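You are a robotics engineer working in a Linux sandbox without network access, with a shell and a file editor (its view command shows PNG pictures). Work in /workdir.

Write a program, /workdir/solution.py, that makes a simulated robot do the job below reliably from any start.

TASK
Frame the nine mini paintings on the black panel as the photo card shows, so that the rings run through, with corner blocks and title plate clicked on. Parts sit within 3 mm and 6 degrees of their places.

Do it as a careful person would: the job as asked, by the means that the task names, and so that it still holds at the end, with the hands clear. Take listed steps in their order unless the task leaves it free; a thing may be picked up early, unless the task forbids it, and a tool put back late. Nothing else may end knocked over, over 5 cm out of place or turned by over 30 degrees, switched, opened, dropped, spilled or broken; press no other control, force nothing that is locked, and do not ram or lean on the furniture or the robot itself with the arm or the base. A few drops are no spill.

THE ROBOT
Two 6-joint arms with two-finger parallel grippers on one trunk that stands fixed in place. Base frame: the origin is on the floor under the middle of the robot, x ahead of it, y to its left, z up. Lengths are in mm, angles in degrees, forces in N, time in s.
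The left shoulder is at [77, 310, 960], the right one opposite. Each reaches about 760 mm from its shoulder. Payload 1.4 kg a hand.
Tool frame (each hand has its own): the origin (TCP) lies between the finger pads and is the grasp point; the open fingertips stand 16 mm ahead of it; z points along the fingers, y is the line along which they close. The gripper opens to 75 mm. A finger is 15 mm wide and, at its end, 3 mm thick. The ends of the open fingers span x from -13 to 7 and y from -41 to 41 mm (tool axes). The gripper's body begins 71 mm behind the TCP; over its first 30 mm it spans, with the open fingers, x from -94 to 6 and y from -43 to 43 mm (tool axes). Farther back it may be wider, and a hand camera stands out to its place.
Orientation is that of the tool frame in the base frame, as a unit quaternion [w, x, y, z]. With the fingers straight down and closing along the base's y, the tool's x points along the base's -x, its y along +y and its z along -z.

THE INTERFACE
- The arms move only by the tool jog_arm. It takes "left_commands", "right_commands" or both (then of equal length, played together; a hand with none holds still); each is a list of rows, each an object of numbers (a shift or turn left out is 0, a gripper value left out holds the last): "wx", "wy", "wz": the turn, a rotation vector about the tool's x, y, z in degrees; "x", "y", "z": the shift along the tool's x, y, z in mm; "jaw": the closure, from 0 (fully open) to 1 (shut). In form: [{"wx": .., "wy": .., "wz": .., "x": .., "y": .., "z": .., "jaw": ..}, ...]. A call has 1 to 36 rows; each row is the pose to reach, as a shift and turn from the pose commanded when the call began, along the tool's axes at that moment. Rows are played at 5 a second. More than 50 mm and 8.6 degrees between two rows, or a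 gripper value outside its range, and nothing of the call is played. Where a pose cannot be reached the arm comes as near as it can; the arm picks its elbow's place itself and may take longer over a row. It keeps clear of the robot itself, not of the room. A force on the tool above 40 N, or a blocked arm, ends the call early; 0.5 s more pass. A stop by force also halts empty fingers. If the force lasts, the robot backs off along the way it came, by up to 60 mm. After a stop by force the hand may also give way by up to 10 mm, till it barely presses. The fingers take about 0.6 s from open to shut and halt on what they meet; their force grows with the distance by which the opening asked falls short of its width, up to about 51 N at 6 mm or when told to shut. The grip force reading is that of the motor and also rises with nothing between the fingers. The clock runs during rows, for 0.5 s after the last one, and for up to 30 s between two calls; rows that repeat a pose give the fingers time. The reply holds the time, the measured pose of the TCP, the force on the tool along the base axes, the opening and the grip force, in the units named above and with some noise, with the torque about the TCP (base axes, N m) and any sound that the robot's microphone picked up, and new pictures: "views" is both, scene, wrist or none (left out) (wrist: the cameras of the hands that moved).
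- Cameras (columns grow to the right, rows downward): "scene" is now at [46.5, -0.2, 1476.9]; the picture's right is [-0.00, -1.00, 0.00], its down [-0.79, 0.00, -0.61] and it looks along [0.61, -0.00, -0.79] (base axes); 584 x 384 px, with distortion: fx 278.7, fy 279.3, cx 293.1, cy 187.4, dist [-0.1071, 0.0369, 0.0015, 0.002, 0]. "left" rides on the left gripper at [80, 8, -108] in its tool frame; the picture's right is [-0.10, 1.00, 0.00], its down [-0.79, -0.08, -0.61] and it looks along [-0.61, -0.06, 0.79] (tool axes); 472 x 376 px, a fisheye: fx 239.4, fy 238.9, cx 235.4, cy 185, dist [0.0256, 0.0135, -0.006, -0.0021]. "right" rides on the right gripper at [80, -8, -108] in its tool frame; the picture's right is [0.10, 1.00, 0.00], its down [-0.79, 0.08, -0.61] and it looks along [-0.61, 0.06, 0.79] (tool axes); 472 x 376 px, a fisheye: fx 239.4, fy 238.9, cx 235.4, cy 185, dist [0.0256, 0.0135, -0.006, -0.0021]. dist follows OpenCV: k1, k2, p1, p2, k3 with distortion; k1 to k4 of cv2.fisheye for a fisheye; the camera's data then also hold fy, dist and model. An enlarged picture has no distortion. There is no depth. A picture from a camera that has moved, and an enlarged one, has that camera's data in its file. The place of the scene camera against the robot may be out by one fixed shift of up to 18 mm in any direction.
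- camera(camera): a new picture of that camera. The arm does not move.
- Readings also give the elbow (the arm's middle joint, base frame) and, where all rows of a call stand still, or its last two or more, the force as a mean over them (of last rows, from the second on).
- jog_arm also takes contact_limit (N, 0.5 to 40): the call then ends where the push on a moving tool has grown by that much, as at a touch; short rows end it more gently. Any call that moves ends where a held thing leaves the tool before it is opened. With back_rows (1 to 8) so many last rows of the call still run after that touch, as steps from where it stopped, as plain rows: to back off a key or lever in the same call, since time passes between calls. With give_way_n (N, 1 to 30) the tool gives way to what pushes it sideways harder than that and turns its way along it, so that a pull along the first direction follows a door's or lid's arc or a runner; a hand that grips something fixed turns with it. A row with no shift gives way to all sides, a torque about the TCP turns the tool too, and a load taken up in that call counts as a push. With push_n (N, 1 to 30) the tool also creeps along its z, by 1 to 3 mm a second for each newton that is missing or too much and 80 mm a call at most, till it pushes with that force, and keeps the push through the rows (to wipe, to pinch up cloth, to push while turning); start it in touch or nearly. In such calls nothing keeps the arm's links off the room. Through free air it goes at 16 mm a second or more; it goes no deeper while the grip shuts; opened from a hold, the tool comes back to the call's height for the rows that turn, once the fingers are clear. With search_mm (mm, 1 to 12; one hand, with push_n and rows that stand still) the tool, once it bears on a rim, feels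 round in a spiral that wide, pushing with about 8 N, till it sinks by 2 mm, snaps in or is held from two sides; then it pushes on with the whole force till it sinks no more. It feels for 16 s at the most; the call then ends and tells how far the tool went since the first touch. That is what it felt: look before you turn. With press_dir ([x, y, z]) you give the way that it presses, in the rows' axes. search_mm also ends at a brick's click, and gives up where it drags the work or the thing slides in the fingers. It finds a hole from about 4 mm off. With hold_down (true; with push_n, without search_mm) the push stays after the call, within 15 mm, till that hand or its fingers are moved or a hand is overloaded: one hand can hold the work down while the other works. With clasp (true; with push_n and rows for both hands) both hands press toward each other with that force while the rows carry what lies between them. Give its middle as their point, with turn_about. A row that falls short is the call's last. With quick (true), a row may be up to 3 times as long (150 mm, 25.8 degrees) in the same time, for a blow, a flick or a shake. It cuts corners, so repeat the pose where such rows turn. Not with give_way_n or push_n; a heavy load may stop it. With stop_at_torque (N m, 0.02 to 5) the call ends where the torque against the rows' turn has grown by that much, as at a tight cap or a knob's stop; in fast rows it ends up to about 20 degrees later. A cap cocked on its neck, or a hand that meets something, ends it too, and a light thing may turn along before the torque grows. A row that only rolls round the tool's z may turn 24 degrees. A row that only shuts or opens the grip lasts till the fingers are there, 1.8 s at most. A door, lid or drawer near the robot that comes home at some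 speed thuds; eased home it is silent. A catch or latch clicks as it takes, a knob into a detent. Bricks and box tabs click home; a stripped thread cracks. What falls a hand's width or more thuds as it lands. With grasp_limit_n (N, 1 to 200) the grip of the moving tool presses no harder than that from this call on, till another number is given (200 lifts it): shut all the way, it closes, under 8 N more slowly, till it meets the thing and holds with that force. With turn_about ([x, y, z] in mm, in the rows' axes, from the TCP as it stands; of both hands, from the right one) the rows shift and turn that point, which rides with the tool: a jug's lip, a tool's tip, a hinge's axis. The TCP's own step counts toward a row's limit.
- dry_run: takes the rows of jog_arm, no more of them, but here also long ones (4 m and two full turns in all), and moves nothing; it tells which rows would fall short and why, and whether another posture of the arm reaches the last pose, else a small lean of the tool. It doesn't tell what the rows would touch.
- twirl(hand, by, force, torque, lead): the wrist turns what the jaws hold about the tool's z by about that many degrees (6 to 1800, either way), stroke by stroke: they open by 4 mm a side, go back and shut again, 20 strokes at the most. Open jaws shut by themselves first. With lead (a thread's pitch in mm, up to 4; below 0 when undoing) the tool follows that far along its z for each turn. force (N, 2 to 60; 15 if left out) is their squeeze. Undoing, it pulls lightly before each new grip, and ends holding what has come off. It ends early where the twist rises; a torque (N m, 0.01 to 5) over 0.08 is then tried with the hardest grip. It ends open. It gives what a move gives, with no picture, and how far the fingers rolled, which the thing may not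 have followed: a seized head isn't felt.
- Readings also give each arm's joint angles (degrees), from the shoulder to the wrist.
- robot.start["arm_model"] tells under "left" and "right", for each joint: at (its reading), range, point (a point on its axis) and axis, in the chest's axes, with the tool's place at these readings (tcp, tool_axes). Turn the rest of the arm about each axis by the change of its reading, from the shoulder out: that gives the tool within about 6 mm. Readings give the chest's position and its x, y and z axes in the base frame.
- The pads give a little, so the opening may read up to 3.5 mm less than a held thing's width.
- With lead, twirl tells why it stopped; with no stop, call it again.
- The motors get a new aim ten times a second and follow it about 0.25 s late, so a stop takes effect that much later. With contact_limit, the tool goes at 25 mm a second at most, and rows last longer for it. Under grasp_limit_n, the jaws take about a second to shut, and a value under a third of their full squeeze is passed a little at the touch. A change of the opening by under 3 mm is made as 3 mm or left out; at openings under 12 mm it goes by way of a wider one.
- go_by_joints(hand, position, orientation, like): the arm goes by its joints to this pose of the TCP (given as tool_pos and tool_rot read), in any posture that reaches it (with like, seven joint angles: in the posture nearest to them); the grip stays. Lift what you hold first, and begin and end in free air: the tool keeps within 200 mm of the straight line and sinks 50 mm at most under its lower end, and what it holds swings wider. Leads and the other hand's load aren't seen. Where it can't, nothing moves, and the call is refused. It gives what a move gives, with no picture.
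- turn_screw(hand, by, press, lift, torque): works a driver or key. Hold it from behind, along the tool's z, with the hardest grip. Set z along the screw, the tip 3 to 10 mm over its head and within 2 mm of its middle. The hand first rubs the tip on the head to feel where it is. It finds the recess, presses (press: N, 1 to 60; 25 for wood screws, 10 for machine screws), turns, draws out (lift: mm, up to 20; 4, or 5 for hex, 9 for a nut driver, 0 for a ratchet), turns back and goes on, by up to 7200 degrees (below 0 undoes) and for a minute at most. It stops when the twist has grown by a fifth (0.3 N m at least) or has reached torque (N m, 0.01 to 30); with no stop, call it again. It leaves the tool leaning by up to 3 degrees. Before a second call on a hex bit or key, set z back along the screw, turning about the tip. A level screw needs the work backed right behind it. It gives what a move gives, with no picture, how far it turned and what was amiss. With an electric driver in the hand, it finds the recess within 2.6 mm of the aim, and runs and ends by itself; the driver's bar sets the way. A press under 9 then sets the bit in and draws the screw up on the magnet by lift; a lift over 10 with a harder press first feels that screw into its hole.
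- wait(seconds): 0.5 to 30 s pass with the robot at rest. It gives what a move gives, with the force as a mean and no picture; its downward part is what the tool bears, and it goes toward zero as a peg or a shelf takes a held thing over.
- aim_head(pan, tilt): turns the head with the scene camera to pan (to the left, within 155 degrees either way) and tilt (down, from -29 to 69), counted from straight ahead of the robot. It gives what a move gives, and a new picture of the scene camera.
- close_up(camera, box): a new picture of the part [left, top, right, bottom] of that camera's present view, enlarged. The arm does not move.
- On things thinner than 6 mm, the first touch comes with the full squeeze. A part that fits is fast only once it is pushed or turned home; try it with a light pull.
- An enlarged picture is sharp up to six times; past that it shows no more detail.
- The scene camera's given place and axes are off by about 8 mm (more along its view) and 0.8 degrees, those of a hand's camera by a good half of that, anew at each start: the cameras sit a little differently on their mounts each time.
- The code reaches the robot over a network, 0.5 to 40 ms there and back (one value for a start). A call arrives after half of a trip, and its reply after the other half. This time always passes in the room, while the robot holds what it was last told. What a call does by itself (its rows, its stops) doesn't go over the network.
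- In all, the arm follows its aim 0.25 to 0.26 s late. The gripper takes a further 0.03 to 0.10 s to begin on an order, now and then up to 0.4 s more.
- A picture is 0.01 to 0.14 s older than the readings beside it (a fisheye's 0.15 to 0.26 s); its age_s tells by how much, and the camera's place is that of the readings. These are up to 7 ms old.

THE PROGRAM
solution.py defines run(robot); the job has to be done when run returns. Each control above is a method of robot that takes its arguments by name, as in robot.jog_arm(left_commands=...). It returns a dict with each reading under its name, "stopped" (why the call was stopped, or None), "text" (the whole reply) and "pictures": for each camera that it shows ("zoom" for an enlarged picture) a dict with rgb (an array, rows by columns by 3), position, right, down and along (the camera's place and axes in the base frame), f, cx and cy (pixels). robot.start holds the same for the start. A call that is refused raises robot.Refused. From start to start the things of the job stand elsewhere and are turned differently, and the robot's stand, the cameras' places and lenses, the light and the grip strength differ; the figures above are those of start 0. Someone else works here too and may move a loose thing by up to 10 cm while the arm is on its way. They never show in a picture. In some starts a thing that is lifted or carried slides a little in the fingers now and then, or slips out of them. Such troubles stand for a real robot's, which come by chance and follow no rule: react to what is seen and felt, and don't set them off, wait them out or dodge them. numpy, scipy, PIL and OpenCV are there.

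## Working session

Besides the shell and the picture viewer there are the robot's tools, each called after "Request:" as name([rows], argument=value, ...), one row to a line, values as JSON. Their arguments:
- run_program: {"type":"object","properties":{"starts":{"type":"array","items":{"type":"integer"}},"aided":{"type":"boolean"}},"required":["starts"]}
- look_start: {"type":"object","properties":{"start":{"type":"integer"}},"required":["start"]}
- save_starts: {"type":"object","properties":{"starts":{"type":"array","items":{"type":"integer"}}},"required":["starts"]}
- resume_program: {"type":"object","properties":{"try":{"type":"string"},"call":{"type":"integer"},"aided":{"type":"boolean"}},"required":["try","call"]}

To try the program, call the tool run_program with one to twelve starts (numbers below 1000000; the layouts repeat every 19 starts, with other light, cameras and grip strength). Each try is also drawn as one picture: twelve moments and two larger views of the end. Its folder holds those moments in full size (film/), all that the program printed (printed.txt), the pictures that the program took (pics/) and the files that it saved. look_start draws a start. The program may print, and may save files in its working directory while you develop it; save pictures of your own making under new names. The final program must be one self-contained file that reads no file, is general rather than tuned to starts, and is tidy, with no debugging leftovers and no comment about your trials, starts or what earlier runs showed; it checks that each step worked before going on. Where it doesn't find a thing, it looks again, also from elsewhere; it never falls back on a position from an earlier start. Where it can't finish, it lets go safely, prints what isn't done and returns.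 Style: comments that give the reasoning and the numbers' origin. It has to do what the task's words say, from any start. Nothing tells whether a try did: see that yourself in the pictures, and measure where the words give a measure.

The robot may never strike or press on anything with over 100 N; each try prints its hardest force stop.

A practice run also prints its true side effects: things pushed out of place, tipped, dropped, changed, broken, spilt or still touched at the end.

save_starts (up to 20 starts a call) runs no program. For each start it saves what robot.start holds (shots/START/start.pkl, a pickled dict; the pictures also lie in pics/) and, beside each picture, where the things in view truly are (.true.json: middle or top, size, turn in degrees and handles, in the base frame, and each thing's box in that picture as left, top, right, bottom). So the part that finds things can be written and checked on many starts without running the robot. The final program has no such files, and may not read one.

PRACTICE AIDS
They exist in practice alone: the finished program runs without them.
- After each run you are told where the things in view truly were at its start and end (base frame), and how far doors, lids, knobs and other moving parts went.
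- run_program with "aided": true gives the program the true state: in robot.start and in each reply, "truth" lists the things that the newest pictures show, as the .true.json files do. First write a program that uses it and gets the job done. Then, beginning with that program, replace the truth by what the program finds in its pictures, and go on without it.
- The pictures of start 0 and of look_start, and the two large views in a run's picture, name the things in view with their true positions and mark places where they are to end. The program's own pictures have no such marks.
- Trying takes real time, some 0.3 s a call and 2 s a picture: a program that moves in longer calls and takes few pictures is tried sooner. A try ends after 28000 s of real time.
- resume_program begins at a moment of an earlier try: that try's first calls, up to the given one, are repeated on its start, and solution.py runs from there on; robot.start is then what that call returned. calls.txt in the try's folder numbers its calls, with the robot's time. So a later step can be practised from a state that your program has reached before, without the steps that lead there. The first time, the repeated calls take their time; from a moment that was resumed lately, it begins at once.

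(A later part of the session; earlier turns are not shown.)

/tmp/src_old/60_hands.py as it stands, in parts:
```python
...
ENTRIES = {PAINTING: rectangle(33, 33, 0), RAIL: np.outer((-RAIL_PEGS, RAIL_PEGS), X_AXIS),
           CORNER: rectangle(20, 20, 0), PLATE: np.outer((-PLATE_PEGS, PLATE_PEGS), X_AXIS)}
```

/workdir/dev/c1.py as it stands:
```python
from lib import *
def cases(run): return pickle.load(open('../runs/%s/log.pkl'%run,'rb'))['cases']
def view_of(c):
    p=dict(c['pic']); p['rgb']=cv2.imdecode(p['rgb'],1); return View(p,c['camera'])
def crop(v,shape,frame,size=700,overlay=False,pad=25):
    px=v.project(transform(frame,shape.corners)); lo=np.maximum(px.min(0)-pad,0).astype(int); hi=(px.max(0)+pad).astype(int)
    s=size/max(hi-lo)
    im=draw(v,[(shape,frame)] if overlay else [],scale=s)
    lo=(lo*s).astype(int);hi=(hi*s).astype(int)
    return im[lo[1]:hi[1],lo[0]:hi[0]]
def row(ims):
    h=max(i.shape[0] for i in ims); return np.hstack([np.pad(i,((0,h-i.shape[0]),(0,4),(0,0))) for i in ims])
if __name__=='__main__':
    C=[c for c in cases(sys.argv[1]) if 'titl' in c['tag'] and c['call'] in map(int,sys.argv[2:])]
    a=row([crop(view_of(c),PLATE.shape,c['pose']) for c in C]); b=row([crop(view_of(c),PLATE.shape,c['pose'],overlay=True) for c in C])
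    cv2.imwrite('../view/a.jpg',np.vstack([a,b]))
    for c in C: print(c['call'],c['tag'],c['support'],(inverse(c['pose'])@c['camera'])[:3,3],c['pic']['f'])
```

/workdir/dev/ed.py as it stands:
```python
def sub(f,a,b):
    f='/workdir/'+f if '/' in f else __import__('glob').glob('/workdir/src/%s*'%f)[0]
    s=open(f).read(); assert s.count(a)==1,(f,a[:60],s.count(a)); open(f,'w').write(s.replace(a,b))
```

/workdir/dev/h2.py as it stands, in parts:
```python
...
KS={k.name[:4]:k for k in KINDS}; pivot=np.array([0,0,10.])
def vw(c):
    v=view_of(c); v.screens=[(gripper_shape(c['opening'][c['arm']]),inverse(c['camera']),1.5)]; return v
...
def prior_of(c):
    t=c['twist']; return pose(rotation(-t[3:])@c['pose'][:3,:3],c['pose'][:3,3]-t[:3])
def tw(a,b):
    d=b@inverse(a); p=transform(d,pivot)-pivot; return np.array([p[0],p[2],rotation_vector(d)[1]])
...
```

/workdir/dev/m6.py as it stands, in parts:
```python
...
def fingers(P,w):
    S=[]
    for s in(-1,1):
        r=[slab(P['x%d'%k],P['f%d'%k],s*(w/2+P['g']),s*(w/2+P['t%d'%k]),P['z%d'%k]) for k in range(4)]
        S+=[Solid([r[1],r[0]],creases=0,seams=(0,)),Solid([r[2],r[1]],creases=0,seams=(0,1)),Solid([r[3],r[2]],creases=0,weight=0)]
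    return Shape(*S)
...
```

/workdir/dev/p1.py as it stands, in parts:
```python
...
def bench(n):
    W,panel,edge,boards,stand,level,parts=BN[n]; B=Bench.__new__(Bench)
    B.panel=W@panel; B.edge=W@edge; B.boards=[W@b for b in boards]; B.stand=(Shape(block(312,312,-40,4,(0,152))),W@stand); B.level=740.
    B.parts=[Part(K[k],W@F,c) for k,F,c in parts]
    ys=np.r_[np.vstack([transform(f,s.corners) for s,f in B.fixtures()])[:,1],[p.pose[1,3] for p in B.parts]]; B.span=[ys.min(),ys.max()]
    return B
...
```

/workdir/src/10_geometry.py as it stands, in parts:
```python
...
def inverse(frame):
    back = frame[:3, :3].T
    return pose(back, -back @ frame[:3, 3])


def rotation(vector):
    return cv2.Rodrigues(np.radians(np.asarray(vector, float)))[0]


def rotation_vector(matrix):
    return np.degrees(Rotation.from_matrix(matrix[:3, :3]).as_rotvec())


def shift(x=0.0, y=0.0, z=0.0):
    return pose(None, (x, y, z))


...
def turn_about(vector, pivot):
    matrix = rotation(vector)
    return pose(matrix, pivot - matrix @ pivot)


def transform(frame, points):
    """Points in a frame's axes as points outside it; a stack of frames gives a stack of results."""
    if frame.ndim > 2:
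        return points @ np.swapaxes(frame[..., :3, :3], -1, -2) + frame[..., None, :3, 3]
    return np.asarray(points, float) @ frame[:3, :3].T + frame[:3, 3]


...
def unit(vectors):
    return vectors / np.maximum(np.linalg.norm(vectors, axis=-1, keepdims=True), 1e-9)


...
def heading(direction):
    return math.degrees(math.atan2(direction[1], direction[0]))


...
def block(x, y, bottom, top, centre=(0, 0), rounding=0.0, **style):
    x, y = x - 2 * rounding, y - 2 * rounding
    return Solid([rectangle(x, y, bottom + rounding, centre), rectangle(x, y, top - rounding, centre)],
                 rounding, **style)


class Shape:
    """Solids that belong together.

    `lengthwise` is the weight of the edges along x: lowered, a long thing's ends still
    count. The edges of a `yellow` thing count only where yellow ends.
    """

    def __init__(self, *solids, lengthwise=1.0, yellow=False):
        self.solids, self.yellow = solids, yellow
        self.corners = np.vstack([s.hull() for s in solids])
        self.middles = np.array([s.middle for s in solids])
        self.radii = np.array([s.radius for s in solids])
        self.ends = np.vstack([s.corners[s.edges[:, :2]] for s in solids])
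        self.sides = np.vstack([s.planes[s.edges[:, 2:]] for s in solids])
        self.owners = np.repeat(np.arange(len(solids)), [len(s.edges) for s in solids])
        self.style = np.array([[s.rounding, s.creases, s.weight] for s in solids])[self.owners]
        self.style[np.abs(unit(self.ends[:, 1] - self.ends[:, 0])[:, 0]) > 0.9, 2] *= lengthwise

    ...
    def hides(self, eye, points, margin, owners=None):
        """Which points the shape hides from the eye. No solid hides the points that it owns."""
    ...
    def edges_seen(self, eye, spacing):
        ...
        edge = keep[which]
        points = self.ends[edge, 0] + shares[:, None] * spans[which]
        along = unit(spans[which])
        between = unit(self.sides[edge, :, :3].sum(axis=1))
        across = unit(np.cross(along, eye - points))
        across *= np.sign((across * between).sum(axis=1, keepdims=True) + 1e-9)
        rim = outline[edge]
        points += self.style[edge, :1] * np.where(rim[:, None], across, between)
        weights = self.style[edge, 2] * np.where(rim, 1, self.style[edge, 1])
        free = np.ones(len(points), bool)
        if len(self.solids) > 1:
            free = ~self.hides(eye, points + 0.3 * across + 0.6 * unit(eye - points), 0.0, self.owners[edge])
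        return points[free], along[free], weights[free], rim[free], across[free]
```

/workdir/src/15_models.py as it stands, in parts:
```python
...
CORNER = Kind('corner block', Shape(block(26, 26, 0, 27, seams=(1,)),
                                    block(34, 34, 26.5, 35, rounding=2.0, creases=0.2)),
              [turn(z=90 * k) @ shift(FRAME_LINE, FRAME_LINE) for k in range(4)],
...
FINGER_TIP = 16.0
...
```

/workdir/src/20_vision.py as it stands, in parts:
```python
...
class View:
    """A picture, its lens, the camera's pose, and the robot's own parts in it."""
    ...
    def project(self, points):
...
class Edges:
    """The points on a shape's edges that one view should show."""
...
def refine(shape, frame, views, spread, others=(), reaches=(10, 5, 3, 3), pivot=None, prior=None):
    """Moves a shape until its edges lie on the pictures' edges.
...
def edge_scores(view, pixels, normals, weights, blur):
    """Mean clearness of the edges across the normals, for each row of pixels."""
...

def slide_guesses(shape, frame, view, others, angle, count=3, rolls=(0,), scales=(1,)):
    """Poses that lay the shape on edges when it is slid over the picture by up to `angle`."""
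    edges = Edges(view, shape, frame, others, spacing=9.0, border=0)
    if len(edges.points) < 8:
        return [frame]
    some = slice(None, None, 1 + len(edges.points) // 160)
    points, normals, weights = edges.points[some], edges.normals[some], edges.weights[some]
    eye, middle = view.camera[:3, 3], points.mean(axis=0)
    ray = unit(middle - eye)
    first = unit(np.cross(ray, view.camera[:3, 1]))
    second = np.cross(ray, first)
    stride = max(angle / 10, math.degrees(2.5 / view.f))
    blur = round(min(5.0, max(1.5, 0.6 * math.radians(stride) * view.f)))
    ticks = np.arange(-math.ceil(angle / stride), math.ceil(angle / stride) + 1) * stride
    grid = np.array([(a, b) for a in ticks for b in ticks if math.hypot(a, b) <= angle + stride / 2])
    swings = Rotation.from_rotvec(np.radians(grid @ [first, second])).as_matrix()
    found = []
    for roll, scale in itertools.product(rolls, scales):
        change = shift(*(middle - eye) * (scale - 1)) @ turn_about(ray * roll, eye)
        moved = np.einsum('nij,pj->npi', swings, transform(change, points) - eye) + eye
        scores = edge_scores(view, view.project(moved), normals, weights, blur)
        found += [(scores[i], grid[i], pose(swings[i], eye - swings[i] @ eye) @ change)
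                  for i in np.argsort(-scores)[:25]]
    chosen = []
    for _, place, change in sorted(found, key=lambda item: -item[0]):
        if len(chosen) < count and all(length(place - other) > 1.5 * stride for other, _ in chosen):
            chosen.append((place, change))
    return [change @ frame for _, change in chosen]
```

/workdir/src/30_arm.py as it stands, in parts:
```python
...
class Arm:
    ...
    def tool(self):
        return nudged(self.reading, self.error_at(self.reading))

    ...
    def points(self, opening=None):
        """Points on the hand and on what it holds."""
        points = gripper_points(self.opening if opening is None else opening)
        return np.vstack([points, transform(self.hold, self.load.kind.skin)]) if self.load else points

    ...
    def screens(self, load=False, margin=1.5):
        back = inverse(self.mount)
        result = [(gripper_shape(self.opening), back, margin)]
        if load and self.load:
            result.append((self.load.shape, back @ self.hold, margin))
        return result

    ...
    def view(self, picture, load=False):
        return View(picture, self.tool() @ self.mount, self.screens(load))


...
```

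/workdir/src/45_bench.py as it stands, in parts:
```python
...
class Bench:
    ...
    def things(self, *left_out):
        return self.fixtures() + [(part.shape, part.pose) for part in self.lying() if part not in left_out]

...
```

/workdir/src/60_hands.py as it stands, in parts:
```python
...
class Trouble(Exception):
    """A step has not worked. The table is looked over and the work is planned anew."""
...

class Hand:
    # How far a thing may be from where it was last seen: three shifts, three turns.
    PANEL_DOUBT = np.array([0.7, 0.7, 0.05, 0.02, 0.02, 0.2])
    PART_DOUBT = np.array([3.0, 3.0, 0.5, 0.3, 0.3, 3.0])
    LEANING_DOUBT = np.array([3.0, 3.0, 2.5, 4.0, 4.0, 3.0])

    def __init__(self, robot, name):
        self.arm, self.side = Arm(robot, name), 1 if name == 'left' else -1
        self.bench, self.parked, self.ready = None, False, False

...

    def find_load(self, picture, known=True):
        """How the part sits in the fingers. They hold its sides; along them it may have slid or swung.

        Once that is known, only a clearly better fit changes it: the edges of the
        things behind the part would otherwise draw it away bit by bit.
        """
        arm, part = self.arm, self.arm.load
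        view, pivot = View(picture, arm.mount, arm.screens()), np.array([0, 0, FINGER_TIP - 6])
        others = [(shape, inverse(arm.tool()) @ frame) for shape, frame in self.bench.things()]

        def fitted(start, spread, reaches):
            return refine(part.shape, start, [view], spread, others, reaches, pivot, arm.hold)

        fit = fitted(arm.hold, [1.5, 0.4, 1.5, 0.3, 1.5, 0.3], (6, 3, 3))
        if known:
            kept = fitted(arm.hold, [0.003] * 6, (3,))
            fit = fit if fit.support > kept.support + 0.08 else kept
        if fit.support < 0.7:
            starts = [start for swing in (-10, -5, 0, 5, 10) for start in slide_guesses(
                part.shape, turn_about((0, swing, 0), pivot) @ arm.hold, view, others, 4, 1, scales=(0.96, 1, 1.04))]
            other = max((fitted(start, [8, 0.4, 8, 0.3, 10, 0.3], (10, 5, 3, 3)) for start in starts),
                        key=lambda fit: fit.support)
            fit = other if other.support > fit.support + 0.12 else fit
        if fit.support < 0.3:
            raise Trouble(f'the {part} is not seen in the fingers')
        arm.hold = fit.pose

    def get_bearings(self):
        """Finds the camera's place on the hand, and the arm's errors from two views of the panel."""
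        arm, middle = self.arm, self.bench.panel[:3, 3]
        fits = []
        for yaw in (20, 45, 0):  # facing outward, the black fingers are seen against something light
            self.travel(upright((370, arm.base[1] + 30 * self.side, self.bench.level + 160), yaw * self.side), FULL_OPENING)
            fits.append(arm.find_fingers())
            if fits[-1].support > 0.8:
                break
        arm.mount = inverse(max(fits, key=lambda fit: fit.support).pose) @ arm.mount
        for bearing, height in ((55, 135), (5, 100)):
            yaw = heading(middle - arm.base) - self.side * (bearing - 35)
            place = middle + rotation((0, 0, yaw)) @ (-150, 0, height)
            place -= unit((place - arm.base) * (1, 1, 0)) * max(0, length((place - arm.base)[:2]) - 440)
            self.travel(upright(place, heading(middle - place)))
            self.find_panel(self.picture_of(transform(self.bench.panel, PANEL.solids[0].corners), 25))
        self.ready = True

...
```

View /workdir/view/a.jpg

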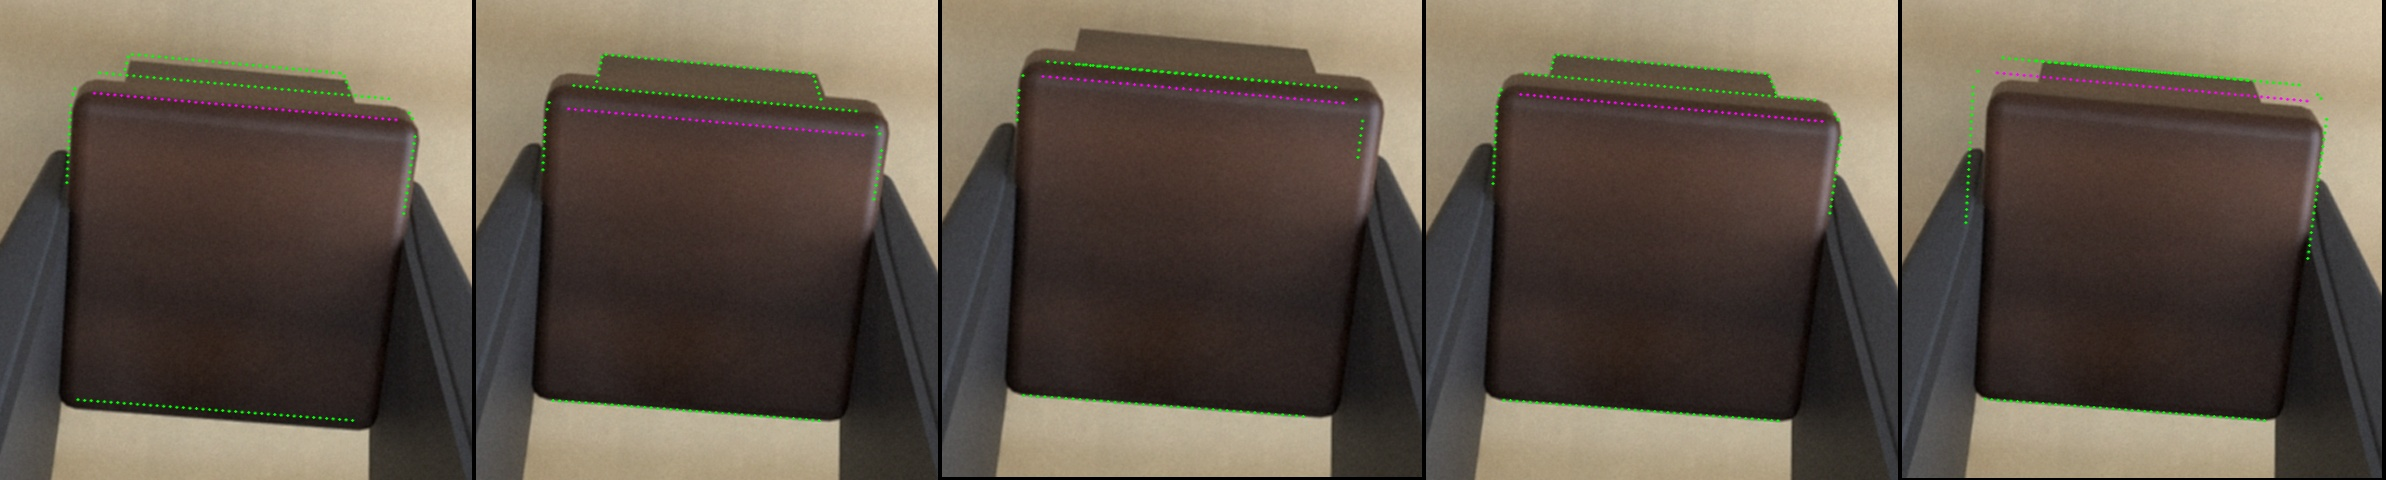

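```bash
cd /workdir/dev; cat > e3.py <<'E'
from ed import sub
sub('10','''    count. The edges of a `yellow` thing count only where yellow ends.
''','''    count. The edges of a `yellow` thing count only where yellow ends; those of a `plain`
    one show no better than creases where its own colour is behind them.
''')
sub('10','''lengthwise=1.0, yellow=False):
        self.solids, self.yellow = solids, yellow
''','''lengthwise=1.0, yellow=False, plain=False):
        self.solids, self.yellow, self.plain = solids, yellow, plain
''')
sub('10','''        weights = self.style[edge, 2] * np.where(rim, 1, self.style[edge, 1])
''','''        if self.plain:
            rim = rim & ~self.hides(eye, points + 0.3 * across + 100 * unit(points - eye), 0.0, self.owners[edge])
        weights = self.style[edge, 2] * np.where(rim, 1, self.style[edge, 1])
''')
sub('15','''block(34, 34, 26.5, 35, rounding=2.0, creases=0.2)),''','''block(34, 34, 26.5, 35, rounding=2.0, creases=0.2), plain=True),''')
sub('20','''def slide_guesses(''','''def moved_scores(view, shape, frame, moves, others=(), blur=1.2):
    """How well a shape lies on edges after each of these shifts."""
    edges = Edges(view, shape, frame, others, spacing=4.0)
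    if len(edges.points) < 8:
        return np.zeros(len(moves))
    some = slice(None, None, 1 + len(edges.points) // 90)
    return edge_scores(view, view.project(edges.points[some] + moves[:, None]), edges.normals[some], edges.weights[some], blur)


def slide_guesses(''')
sub('45','''        found = []
        for frame in frames:
            edges = Edges(self.view, shape, frame, (), spacing=4.0)
            if len(edges.points) < 8:
                continue
            some = slice(None, None, 1 + len(edges.points) // 90)
            ticks = [np.arange(-r, r + 1, 2.0) for r in reach]
            yaw = heading(frame[:3, 0])
            moves = np.array(list(itertools.product(*ticks, [0]))) @ rotation((0, 0, yaw)).T
            pixels = self.view.project(edges.points[some] + moves[:, None])
            scores = edge_scores(self.view, pixels, edges.normals[some], edges.weights[some], 1.2)
''','''        found, grid = [], np.array(list(itertools.product(*(np.arange(-r, r + 1, 2.0) for r in reach), [0])))
        for frame in frames:
            moves = grid @ rotation((0, 0, heading(frame[:3, 0]))).T
            scores = moved_scores(self.view, shape, frame, moves)
''')
s=open('/workdir/src/60_hands.py').read()
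a=s.index("    def find_load("); b=s.index("    def get_bearings")
s=s[:a]+'''    def find_load(self, picture, known=True):
        """How the part sits in the fingers.

        Once that is known, only a clearly better fit changes it: the edges of the
        things behind the part would otherwise draw it away bit by bit.
        """
        arm, part = self.arm, self.arm.load
        others = [(shape, inverse(arm.tool()) @ frame) for shape, frame in self.bench.things()]
        fit = fit_load(View(picture, arm.mount, arm.screens()), part.shape, arm.hold, others, 0.08 * known)
        if fit.support < 0.3:
            raise Trouble(f'the {part} is not seen in the fingers')
        arm.hold = fit.pose

'''+s[b:]
s=s.replace('''class Hand:
''','''def fit_load(view, shape, hold, others, loyalty):
    """A held part's fit. The fingers hold its sides; along them it may have slid or swung.

    The farther it is to have gone, the better it has to fit, and by `loyalty` at the least.
    """
    pivot = np.array([0, 0, FINGER_TIP - 6])
    moves = np.array(list(itertools.product(np.arange(-9, 9.1, 0.75), [0], np.arange(-6, 6.1, 0.75))))

    def doubt(move, swing):
        return 0.004 * ((move ** 2).sum(axis=-1) + (swing / 1.5) ** 2)

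    def merit(fit):
        motion = fit.pose @ inverse(hold)
        return fit.support - doubt(transform(motion, pivot) - pivot, rotation_vector(motion)[1])

    kept = refine(shape, hold, [view], [0.003] * 6, others, (3,), pivot)
    fits = [refine(shape, hold, [view], [1.5, 0.4, 1.5, 0.3, 1.5, 0.3], others, (6, 3, 3), pivot)]
    for swing in range(-8, 9, 4) if kept.support < 0.8 or not loyalty else ():
        frame = turn_about((0, swing, 0), pivot) @ hold
        scores = moved_scores(view, shape, frame, moves, others, 2) - doubt(moves, swing)
        for _ in range(1 if swing else 3):
            move = moves[scores.argmax()]
            scores[np.linalg.norm(moves - move, axis=1) < 2] = -1
            fits.append(refine(shape, shift(*move) @ frame, [view], [2.5, 0.4, 2.5, 0.3, 2.5, 0.3], others, (5, 3, 3), pivot, hold))
    best = max(fits, key=merit)
    return best if merit(best) > kept.support + loyalty else kept


class Hand:
''')
open('/workdir/src/60_hands.py','w').write(s)
E
python3 e3.py; cat > h4.py <<'E'
from h2 import *
rng=np.random.default_rng(0); res={}
for c in A:
    v=vw(c); k=KS[c['tag'][4:]]; sh=k.shape; H=prior_of(c)
    f=fit_load(v,sh,H,(),0); d=tw(c['pose'],f.pose)
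    errs=[]
    for i in range(3):
        t=rng.normal(size=3)*(2.5,1.5,1.5)
        g=fit_load(v,sh,shift(t[0],0,t[1])@turn_about((0,t[2],0),pivot)@f.pose,(),0)
        e=transform(inverse(f.pose)@g.pose,ENTRIES[k])-ENTRIES[k]; errs.append([abs(e[:,:2]).max(),abs(e[:,2].mean())])
    res.setdefault(k.name,[]).append(errs)
    if abs(d).max()>1.2 or f.support<.7: print(c['run'][-2:],c['call'],k.name[:4],'%.2f -> %.2f'%(c['support'],f.support),'prior',tw(H,f.pose).round(1),'old',tw(H,c['pose']).round(1))
for k,e in res.items():
    e=np.array(e).reshape(-1,2); print(k,len(e),'xy',np.percentile(e[:,0],(50,80,90,95,99)).round(1),'z',np.percentile(e[:,1],(50,80,90,95,99)).round(1))
E
time python3 h4.py
```

```text
38 484 pain 0.82 -> 0.92 prior [ 1.  -1.4 -0.5] old [ 0.9 -1.8  1.6]
38 605 corn 0.94 -> 0.94 prior [-1.  -0.5  2.3] old [-0.7 -0.6  5.8]
38 866 titl 0.73 -> 0.93 prior [ 1.2 -0.3 -0.3] old [-0.3 -0.2  0.5]
38 1075 corn 0.76 -> 0.78 prior [-1.   0.2  3.2] old [-0.2 -0.5 -0.6]
40 278 rail 0.88 -> 0.90 prior [1.  0.5 0.1] old [-0.7  0.3 -0.4]
40 805 pain 0.77 -> 0.89 prior [ 0.4  0.1 -1.2] old [ 0.5 -0.4  0.4]
39 180 rail 0.85 -> 0.89 prior [-0.1 -0.8  0.2] old [-0.1  0.6 -0.1]
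39 405 pain 0.76 -> 0.86 prior [ 0.6  0.  -1.4] old [ 0.6 -0.   0.7]
39 441 pain 0.74 -> 0.75 prior [-1.3 -1.   1.4] old [-1.6 -0.1 -0.3]
39 613 rail 0.67 -> 0.61 prior [-0.7 -2.2  1. ] old [-1.6  0.  -0.4]
47 148 titl 0.74 -> 0.98 prior [ 1.4  1.2 -2.1] old [-0.9  1.4  0.5]
47 734 rail 0.80 -> 0.87 prior [ 1.1 -0.   0.7] old [-1.2 -0.2  0.1]
47 840 corn 0.81 -> 0.85 prior [-0.1 -1.4 -0.1] old [-4.7  4.3 -5.9]
47 893 corn 0.90 -> 0.89 prior [-2.1  0.5 -0.3] old [-2.   0.3 -3.1]
50 41 rail 0.80 -> 0.85 prior [-1.2  0.8 -1.3] old [1.  0.6 0. ]
50 613 rail 0.77 -> 0.76 prior [-2.9 -0.5  0.4] old [-2.1 -2.6  0.8]
50 698 pain 0.72 -> 0.82 prior [ 0.7 -0.1 -0.2] old [ 0.8 -0.6  1.3]
50 763 corn 0.96 -> 0.96 prior [ 0.1 -0.  -0.3] old [0.1 0.5 0.9]
52 189 titl 0.75 -> 0.82 prior [0.4 0.4 0.6] old [ 1.  -1.5  1.4]
52 240 pain 0.84 -> 0.85 prior [ 0.6 -0.3 -0.1] old [ 0.7 -0.7  1.2]
painting 207 xy [0.  0.1 0.1 0.2 0.4] z [0.  0.  0.1 0.1 0.6]
rail 84 xy [0.1 0.3 0.6 0.9 2.1] z [0.2 0.6 1.2 1.5 2.5]
corner block 129 xy [0.  0.1 0.1 0.2 1. ] z [0.  0.  0.1 0.1 0.3]
title plate 24 xy [0.1 0.6 0.9 1.  1.2] z [0.2 0.4 0.7 1.1 1.6]
real	0m44.310s
user	0m44.192s
sys	0m0.241s
```

```bash
cd /workdir; ls; wc -l src/*; cat build.sh; cat src/10_geometry.py src/15_models.py
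```

```text
build.sh
dev
pics
runs
shots
solution.py
src
start0
view
   251 src/10_geometry.py
   154 src/15_models.py
   236 src/20_vision.py
   286 src/30_arm.py
    83 src/40_card.py
   429 src/45_bench.py
   347 src/50_plan.py
    56 src/55_head.py
   429 src/60_hands.py
   171 src/70_job.py
  2442 total
#!/bin/sh
# ./build.sh      -> final solution.py ; ./build.sh dbg -> with tracing
cd /workdir
python3 - "$@" <<'P'
import glob,sys
s='\n\n'.join(open(f).read().strip('\n')+'\n' for f in sorted(glob.glob('src/*.py')))
if len(sys.argv)>1:
    s+='\n\nimport time,pickle\n'+open('dev/dbg.py').read()
    for f in sys.argv[2:]: s+='\n'+open(f).read()
open('solution.py','w').write(s)
P
import contextlib
import functools
import itertools
import math

import cv2
import numpy as np
from scipy.optimize import linear_sum_assignment, linprog
from scipy.spatial.transform import Rotation

# ----------------------------------------------------------------------------
# Rigid motions. Poses are 4 x 4 matrices, lengths mm, angles degrees.
# ----------------------------------------------------------------------------

X_AXIS, Y_AXIS, Z_AXIS = np.eye(3)


def pose(rotation=None, position=(0, 0, 0)):
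    result = np.eye(4)
    if rotation is not None:
        result[:3, :3] = rotation
    result[:3, 3] = position
    return result


def inverse(frame):
    back = frame[:3, :3].T
    return pose(back, -back @ frame[:3, 3])


def rotation(vector):
    return cv2.Rodrigues(np.radians(np.asarray(vector, float)))[0]


def rotation_vector(matrix):
    return np.degrees(Rotation.from_matrix(matrix[:3, :3]).as_rotvec())


def shift(x=0.0, y=0.0, z=0.0):
    return pose(None, (x, y, z))


def turn(x=0.0, y=0.0, z=0.0):
    return pose(rotation((x, y, z)))


def turn_about(vector, pivot):
    matrix = rotation(vector)
    return pose(matrix, pivot - matrix @ pivot)


def transform(frame, points):
    """Points in a frame's axes as points outside it; a stack of frames gives a stack of results."""
    if frame.ndim > 2:
        return points @ np.swapaxes(frame[..., :3, :3], -1, -2) + frame[..., None, :3, 3]
    return np.asarray(points, float) @ frame[:3, :3].T + frame[:3, 3]


def length(vector):
    return float(np.linalg.norm(vector))


def unit(vectors):
    return vectors / np.maximum(np.linalg.norm(vectors, axis=-1, keepdims=True), 1e-9)


def angle_between(a, b):
    return math.degrees(math.acos(np.clip(unit(a) @ unit(b), -1, 1)))


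def turn_onto(a, b):
    """Rotation vector of the shortest turn from direction a to direction b."""
    return unit(np.cross(a, b)) * angle_between(a, b)


def apart(a, b):
    """Distance and angle between two poses."""
    cosine = (np.trace(a[:3, :3].T @ b[:3, :3]) - 1) / 2
    return length(a[:3, 3] - b[:3, 3]), math.degrees(math.acos(np.clip(cosine, -1, 1)))


def blend(a, b, share):
    vector = rotation_vector(a[:3, :3].T @ b[:3, :3])
    return pose(a[:3, :3] @ rotation(share * vector), a[:3, 3] + share * (b[:3, 3] - a[:3, 3]))


def heading(direction):
    return math.degrees(math.atan2(direction[1], direction[0]))


# ----------------------------------------------------------------------------
# Shapes: unions of convex solids. One model serves to find a thing's edges in
# a picture, to tell what hides what, and to keep the hands clear of things.
# ----------------------------------------------------------------------------

def rectangle(x, y, z, centre=(0, 0)):
    return np.array([[centre[0] + sx * x / 2, centre[1] + sy * y / 2, z]
                     for sx, sy in ((-1, -1), (1, -1), (1, 1), (-1, 1))])


def circle(diameter, z, centre=(0, 0), corners=12):
    angles = np.arange(corners) * 2 * np.pi / corners
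    # The polygon is drawn to the circle's area, so that it is not seen smaller.
    radius = diameter / 2 / math.sqrt(np.sinc(2 / corners))
    return np.column_stack([centre[0] + radius * np.cos(angles),
                            centre[1] + radius * np.sin(angles), np.full(corners, z)])


class Solid:
    """A convex solid through a stack of like polygons, grown by `rounding`.

    `weight` and `creases` tell how much its outline and its inner edges count in
    a fit; `seams` names the polygons where it only joins another solid.
    """

    def __init__(self, rings, rounding=0.0, creases=0.5, weight=1.0, seams=()):
        self.rings, self.seams, self.corners = rings, seams, np.vstack(rings)
        self.rounding, self.creases, self.weight = rounding, creases, weight
        n, top = len(rings[0]), len(rings) - 1
        faces = [list(range(n)), list(range(top * n, top * n + n))]
        faces += [[k * n + i, k * n + (i + 1) % n, (k + 1) * n + (i + 1) % n, (k + 1) * n + i]
                  for k in range(top) for i in range(n)]
        self.middle = self.corners.mean(axis=0)
        self.radius = np.linalg.norm(self.corners - self.middle, axis=1).max() + rounding
        planes, sides = [], {}
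        for index, face in enumerate(faces):
            points = self.corners[face]
            normal = unit(np.cross(points, np.roll(points, -1, axis=0)).sum(axis=0))
            if normal @ (points[0] - self.middle) < 0:
                normal = -normal
            planes.append([*normal, (points @ normal).max() + rounding])
            for a, b in zip(face, face[1:] + face[:1]):
                sides.setdefault((min(a, b), max(a, b)), []).append(index)
        self.planes = np.array(planes)
        self.edges = np.array([[*ends, *both] for ends, both in sides.items()
                               if ends[0] // n != ends[1] // n or ends[0] // n not in seams])

    def distance(self, points):
        """Lower bound of the distance to the solid; below zero inside it."""
        return (points @ self.planes[:, :3].T - self.planes[:, 3]).max(axis=1)

    def crossed(self, eye, points, margin):
        """Which lines of sight from the eye to the points run through the solid."""
        ahead = (points - eye) @ self.planes[:, :3].T
        room = self.planes[:, 3] + margin - self.planes[:, :3] @ eye
        share = room / np.where(np.abs(ahead) < 1e-9, 1e-9, ahead)
        enter = np.where(ahead <= -1e-9, share, 0).max(axis=1)
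        leave = np.where(ahead > -1e-9, share, 1).min(axis=1)
        return enter < leave

    def moved(self, frame, weight):
        return Solid([transform(frame, ring) for ring in self.rings], self.rounding, self.creases, weight, self.seams)

    def hull(self):
        """Corners of the solid with its rounding."""
        return self.corners + self.rounding * np.sign(self.corners - self.middle)


def block(x, y, bottom, top, centre=(0, 0), rounding=0.0, **style):
    x, y = x - 2 * rounding, y - 2 * rounding
    return Solid([rectangle(x, y, bottom + rounding, centre), rectangle(x, y, top - rounding, centre)],
                 rounding, **style)


class Shape:
    """Solids that belong together.

    `lengthwise` is the weight of the edges along x: lowered, a long thing's ends still
    count. The edges of a `yellow` thing count only where yellow ends; those of a `plain`
    one show no better than creases where its own colour is behind them.
    """

    def __init__(self, *solids, lengthwise=1.0, yellow=False, plain=False):
        self.solids, self.yellow, self.plain = solids, yellow, plain
        self.corners = np.vstack([s.hull() for s in solids])
        self.middles = np.array([s.middle for s in solids])
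        self.radii = np.array([s.radius for s in solids])
        self.ends = np.vstack([s.corners[s.edges[:, :2]] for s in solids])
        self.sides = np.vstack([s.planes[s.edges[:, 2:]] for s in solids])
        self.owners = np.repeat(np.arange(len(solids)), [len(s.edges) for s in solids])
        self.style = np.array([[s.rounding, s.creases, s.weight] for s in solids])[self.owners]
        self.style[np.abs(unit(self.ends[:, 1] - self.ends[:, 0])[:, 0]) > 0.9, 2] *= lengthwise

    def distance(self, points, beyond=30.0):
        """Distance of each point to the shape, cut off at `beyond`."""
        result = np.full(len(points), beyond)
        low, high = points.min(axis=0), points.max(axis=0)
        gaps = np.linalg.norm(self.middles - np.clip(self.middles, low, high), axis=1) - self.radii
        for index in np.flatnonzero(gaps < beyond):
            result = np.minimum(result, self.solids[index].distance(points))
        return result

    def hides(self, eye, points, margin, owners=None):
        """Which points the shape hides from the eye. No solid hides the points that it owns."""
        result = np.zeros(len(points), bool)
        rays, offsets = unit(points - eye), self.middles - eye
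        miss = (offsets ** 2).sum(axis=1) - np.maximum(rays @ offsets.T, 0) ** 2
        near = miss < (self.radii + 2 * abs(margin)) ** 2
        if owners is not None:
            near[np.arange(len(points)), owners] = False
        for index in np.flatnonzero(near.any(axis=0)):
            some = np.flatnonzero(near[:, index])
            result[some] |= self.solids[index].crossed(eye, points[some], margin)
        return result

    def skin(self, spacing):
        """Points along all edges."""
        points = []
        for solid in self.solids:
            for a, b in solid.hull()[solid.edges[:, :2]]:
                points.append(np.linspace(a, b, math.ceil(length(b - a) / spacing) + 1))
        return np.unique(np.vstack(points).round(3), axis=0)

    def edges_seen(self, eye, spacing):
        """Points on the edges that face the eye, `spacing` radians apart.

        Gives the points, the edges' directions, their weights, whether they
        belong to a solid's outline, and the direction out of that solid.
        """
        middles = self.ends.mean(axis=1)
        sight = unit(eye - middles)
        facing = np.einsum('ijk,ik->ij', self.sides[:, :, :3], sight)
        outline = (facing > 0).sum(axis=1) == 1
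        # A crease is only told from the outline while both of its faces are some
        # way from edge-on, and only shows where they meet at a good angle.
        bend = (self.sides[:, 0, :3] * self.sides[:, 1, :3]).sum(axis=1)
        crease = (facing > 0.12).all(axis=1) & (bend < 0.9) & (self.style[:, 1] > 0)
        keep = np.flatnonzero((outline | crease) & (self.style[:, 2] > 0))
        spans = self.ends[keep, 1] - self.ends[keep, 0]
        seen = (np.linalg.norm(np.cross(spans, sight[keep]), axis=1)
                / np.linalg.norm(eye - middles[keep], axis=1))
        counts = np.clip(np.round(seen / spacing), seen > spacing / 5, 80).astype(int)
        which = np.repeat(np.arange(len(keep)), counts)
        shares = (np.arange(len(which)) - np.repeat(np.cumsum(counts) - counts, counts) + 0.5) / counts[which]
        edge = keep[which]
        points = self.ends[edge, 0] + shares[:, None] * spans[which]
        along = unit(spans[which])
        between = unit(self.sides[edge, :, :3].sum(axis=1))
        across = unit(np.cross(along, eye - points))
        across *= np.sign((across * between).sum(axis=1, keepdims=True) + 1e-9)
        rim = outline[edge]
        points += self.style[edge, :1] * np.where(rim[:, None], across, between)
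        if self.plain:
            rim = rim & ~self.hides(eye, points + 0.3 * across + 100 * unit(points - eye), 0.0, self.owners[edge])
        weights = self.style[edge, 2] * np.where(rim, 1, self.style[edge, 1])
        free = np.ones(len(points), bool)
        if len(self.solids) > 1:
            free = ~self.hides(eye, points + 0.3 * across + 0.6 * unit(eye - points), 0.0, self.owners[edge])
        return points[free], along[free], weights[free], rim[free], across[free]


# ----------------------------------------------------------------------------
# The kit's dimensions, measured on close-ups. A part's origin is the middle of
# its underside; the panel's is on its face under the middle pad, with x to the
# right and y to the top of the picture as the card shows it.
# ----------------------------------------------------------------------------

PANEL_THICKNESS = 11.6
BOARD_THICKNESS = 9.0
PITCH = 64.0            # between the pads
PLINTH_TOP = 7.5        # a painting rests here
BOSS_TOP = 16.4
FRAME_LINE = 111.0      # from the middle to the rails and corner blocks
RAIL_PEGS = 60.0
PEG_TOP = 11.6
PLATE_LINE = -145.0
PLATE_PEGS = 25.0
PLATE_PEG_TOP = 7.0
CELLS = [(column, row) for row in (1, 0, -1) for column in (-1, 0, 1)]


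def peg(centre, diameter, top):
    return Solid([circle(diameter, 0, centre), circle(diameter, top - 1.2, centre),
                  circle(diameter - 2.4, top, centre)], creases=0)


def panel_shape():
    solids = [block(256, 288, -PANEL_THICKNESS, 0, (0, -16), rounding=0.8)]
    for cell in CELLS:
        centre = np.array(cell) * PITCH
        solids.append(block(41.4, 41.4, 0, PLINTH_TOP, centre))
        solids.append(Solid([rectangle(32.8, 32.8, PLINTH_TOP, centre), rectangle(32.8, 32.8, 14, centre),
                             rectangle(29, 29, BOSS_TOP, centre)], creases=0.3))
    for a, b in itertools.product((-1, 1), repeat=2):
        for x, y in ((FRAME_LINE, FRAME_LINE), (RAIL_PEGS, FRAME_LINE), (FRAME_LINE, RAIL_PEGS)):
            solids.append(peg((a * x, b * y), 7.5, PEG_TOP))
    solids += [peg((a * PLATE_PEGS, PLATE_LINE), 5.5, PLATE_PEG_TOP) for a in (-1, 1)]
    return Shape(*solids)


PANEL = panel_shape()
BOARD = Shape(block(260, 300, 0, BOARD_THICKNESS))


class Kind:
    """A kind of part.

    `same` is the turn about its upright axis after which it fits its seat again;
    `entry` how high the boss or peg stands over that seat. `lyings` are the other
    ways in which it can lie; `drops` the ways to let go of it and how it then lies.
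    """

    def __init__(self, name, shape, seats, same, entry, squeeze, clicks=False, lyings=(), drops=()):
        self.name, self.shape, self.seats, self.same = name, shape, seats, same
        self.entry, self.squeeze, self.clicks = entry, squeeze, clicks
        self.size = np.ptp(shape.corners, axis=0)
        self.middle = np.array([0, 0, self.size[2] / 2])
        self.skin = shape.skin(4.0)
        self.lyings = [turn(x=angle) for angle in (0, *lyings)]
        self.drops = [(turn(x=held), turn(x=rest)) for held, rest in ((0, 0), *drops)]


PAINTING = Kind('painting', Shape(block(50, 50, 0, 16, rounding=1.5, creases=0.4)),
                [shift(PITCH * column, PITCH * row, PLINTH_TOP) for column, row in CELLS],
                same=360, entry=BOSS_TOP - PLINTH_TOP, squeeze=25)
# A rail, 20 wide and 26 high, falls back on its foot from a lean of under atan(20 / 26) = 38 degrees.
RAIL = Kind('rail', Shape(block(195, 20, 0, 26, rounding=0.8), lengthwise=0.3),
            [turn(z=90 * k) @ shift(y=FRAME_LINE) for k in range(4)],
            same=180, entry=PEG_TOP, squeeze=40, lyings=[90], drops=[(29, 0), (90, 90), (130, 90)])
# On its side a corner block rests on the edges of its cap and of its stem, 8 degrees off level.
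CORNER = Kind('corner block', Shape(block(26, 26, 0, 27, seams=(1,)),
                                    block(34, 34, 26.5, 35, rounding=2.0, creases=0.2), plain=True),
              [turn(z=90 * k) @ shift(FRAME_LINE, FRAME_LINE) for k in range(4)],
              same=90, entry=PEG_TOP, squeeze=30, clicks=True, lyings=[82, 180], drops=[(82, 82)])
# The title plate is a slab of brass on a dark base. Its label and its gleams make edges 2 mm
# inside its outline, so only that outline counts.
PLATE = Kind('title plate', Shape(block(80, 22, 0, 7.5, weight=0), block(80, 22, 7.5, 12, rounding=0.6, creases=0),
                                  lengthwise=0.6, yellow=True),
             [shift(y=PLATE_LINE)], same=360, entry=PLATE_PEG_TOP, squeeze=30, clicks=True)
KINDS = (PAINTING, PLATE, CORNER, RAIL)

HOLES = Shape(*(Solid([circle(9, z, (x, 0)) for z in (-0.1, 0.1)], creases=0) for x in (-RAIL_PEGS, RAIL_PEGS)))
# The points of a part that have to meet the pegs or the boss.
ENTRIES = {PAINTING: rectangle(33, 33, 0), RAIL: np.outer((-RAIL_PEGS, RAIL_PEGS), X_AXIS),
           CORNER: rectangle(20, 20, 0), PLATE: np.outer((-PLATE_PEGS, PLATE_PEGS), X_AXIS)}


class Part:
    """One part, and what is known of it."""

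    def __init__(self, kind, frame, cell=None):
        self.kind, self.shape, self.pose = kind, kind.shape, frame
        self.cell = cell        # a painting's place on the card
        self.grip = None        # the arm and the grasp, while it is held
        self.seat = None        # the seat that it is on
        self.home = False       # a hand's camera has seen it sit right there
        self.clicked = False
        self.looks = 0          # how often a hand has looked at it on its seat

    def middle(self):
        return transform(self.pose, self.kind.middle)

    def __str__(self):
        return self.kind.name if self.cell is None else f'{self.kind.name} {self.cell + 1}'


# ----------------------------------------------------------------------------
# The gripper in its tool frame, from its data sheet and from pictures of it.
# ----------------------------------------------------------------------------

FULL_OPENING = 75.0
FINGER_TIP = 16.0
FINGER_FRONT = 5.5      # the fingers' straight edge, which faces the camera
# Sections of a finger: z, its back edge in x, its thickness.
FINGER = [(-66, -100, 34), (-44, -54, 21), (-28, -37, 14.1), (-12.2, -28, 7.5), (FINGER_TIP, -7.5, 2.9)]


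def slab(x0, x1, y0, y1, z):
    return rectangle(x1 - x0, abs(y1 - y0), z, ((x0 + x1) / 2, (y0 + y1) / 2))


def finger_solids(opening):
    solids = []
    for side in (-1, 1):
        rings = [slab(back, FINGER_FRONT, side * opening / 2, side * (opening / 2 + thick), z)
                 for z, back, thick in FINGER]
        solids += [Solid(rings[0:2], weight=0), Solid(rings[1:3], weight=0),
                   Solid(rings[2:4], creases=0, seams=(0, 1)), Solid(rings[3:5], creases=0, seams=(0,))]
    return solids


def gripper_shape(opening):
    """The fingers and the carriage behind them: what a hand's camera sees of it."""
    return Shape(*finger_solids(opening), block(114, max(opening + 76, 100), -104, -66, (-45, 0), weight=0))


def gripper_points(opening):
    """Points on the gripper, its camera and the wrist, dense at the fingertips."""
    heights, backs, thicks = np.array(FINGER).T
    points = []
    for z in (16, 12, 8, 3, -3, -10, -18, -28, -40, -53, -66):
        back, thick = np.interp(z, heights, backs), np.interp(z, heights, thicks) + 1
        for x in np.linspace(back, FINGER_FRONT + 1, 4 if z > 0 else 6):
            points += [(x, side * (opening / 2 + y), z) for side in (-1, 1) for y in (0, thick)]
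    half = max(opening / 2 + 38, 46)
    points += itertools.product(np.linspace(-102, 10, 6), np.linspace(-half, half, 7), (-68, -100))
    for z, radius in ((-135, 32), (-170, 34), (-205, 45), (-245, 45)):
        points += list(circle(2 * radius, z, (-44.5, 0), 8))
    # The camera is a 28 mm cube behind its lens, leaning by 38 degrees, on a stalk.
    cube = np.array(list(itertools.product((-14, 0, 14), (-22, 0, 22), (-14, 14))))
    points += list(transform(shift(90, 0, -122) @ turn(y=-38), cube))
    points += [(x, 0, -122) for x in (10, 35, 60)]
    return np.array(points, float)
```

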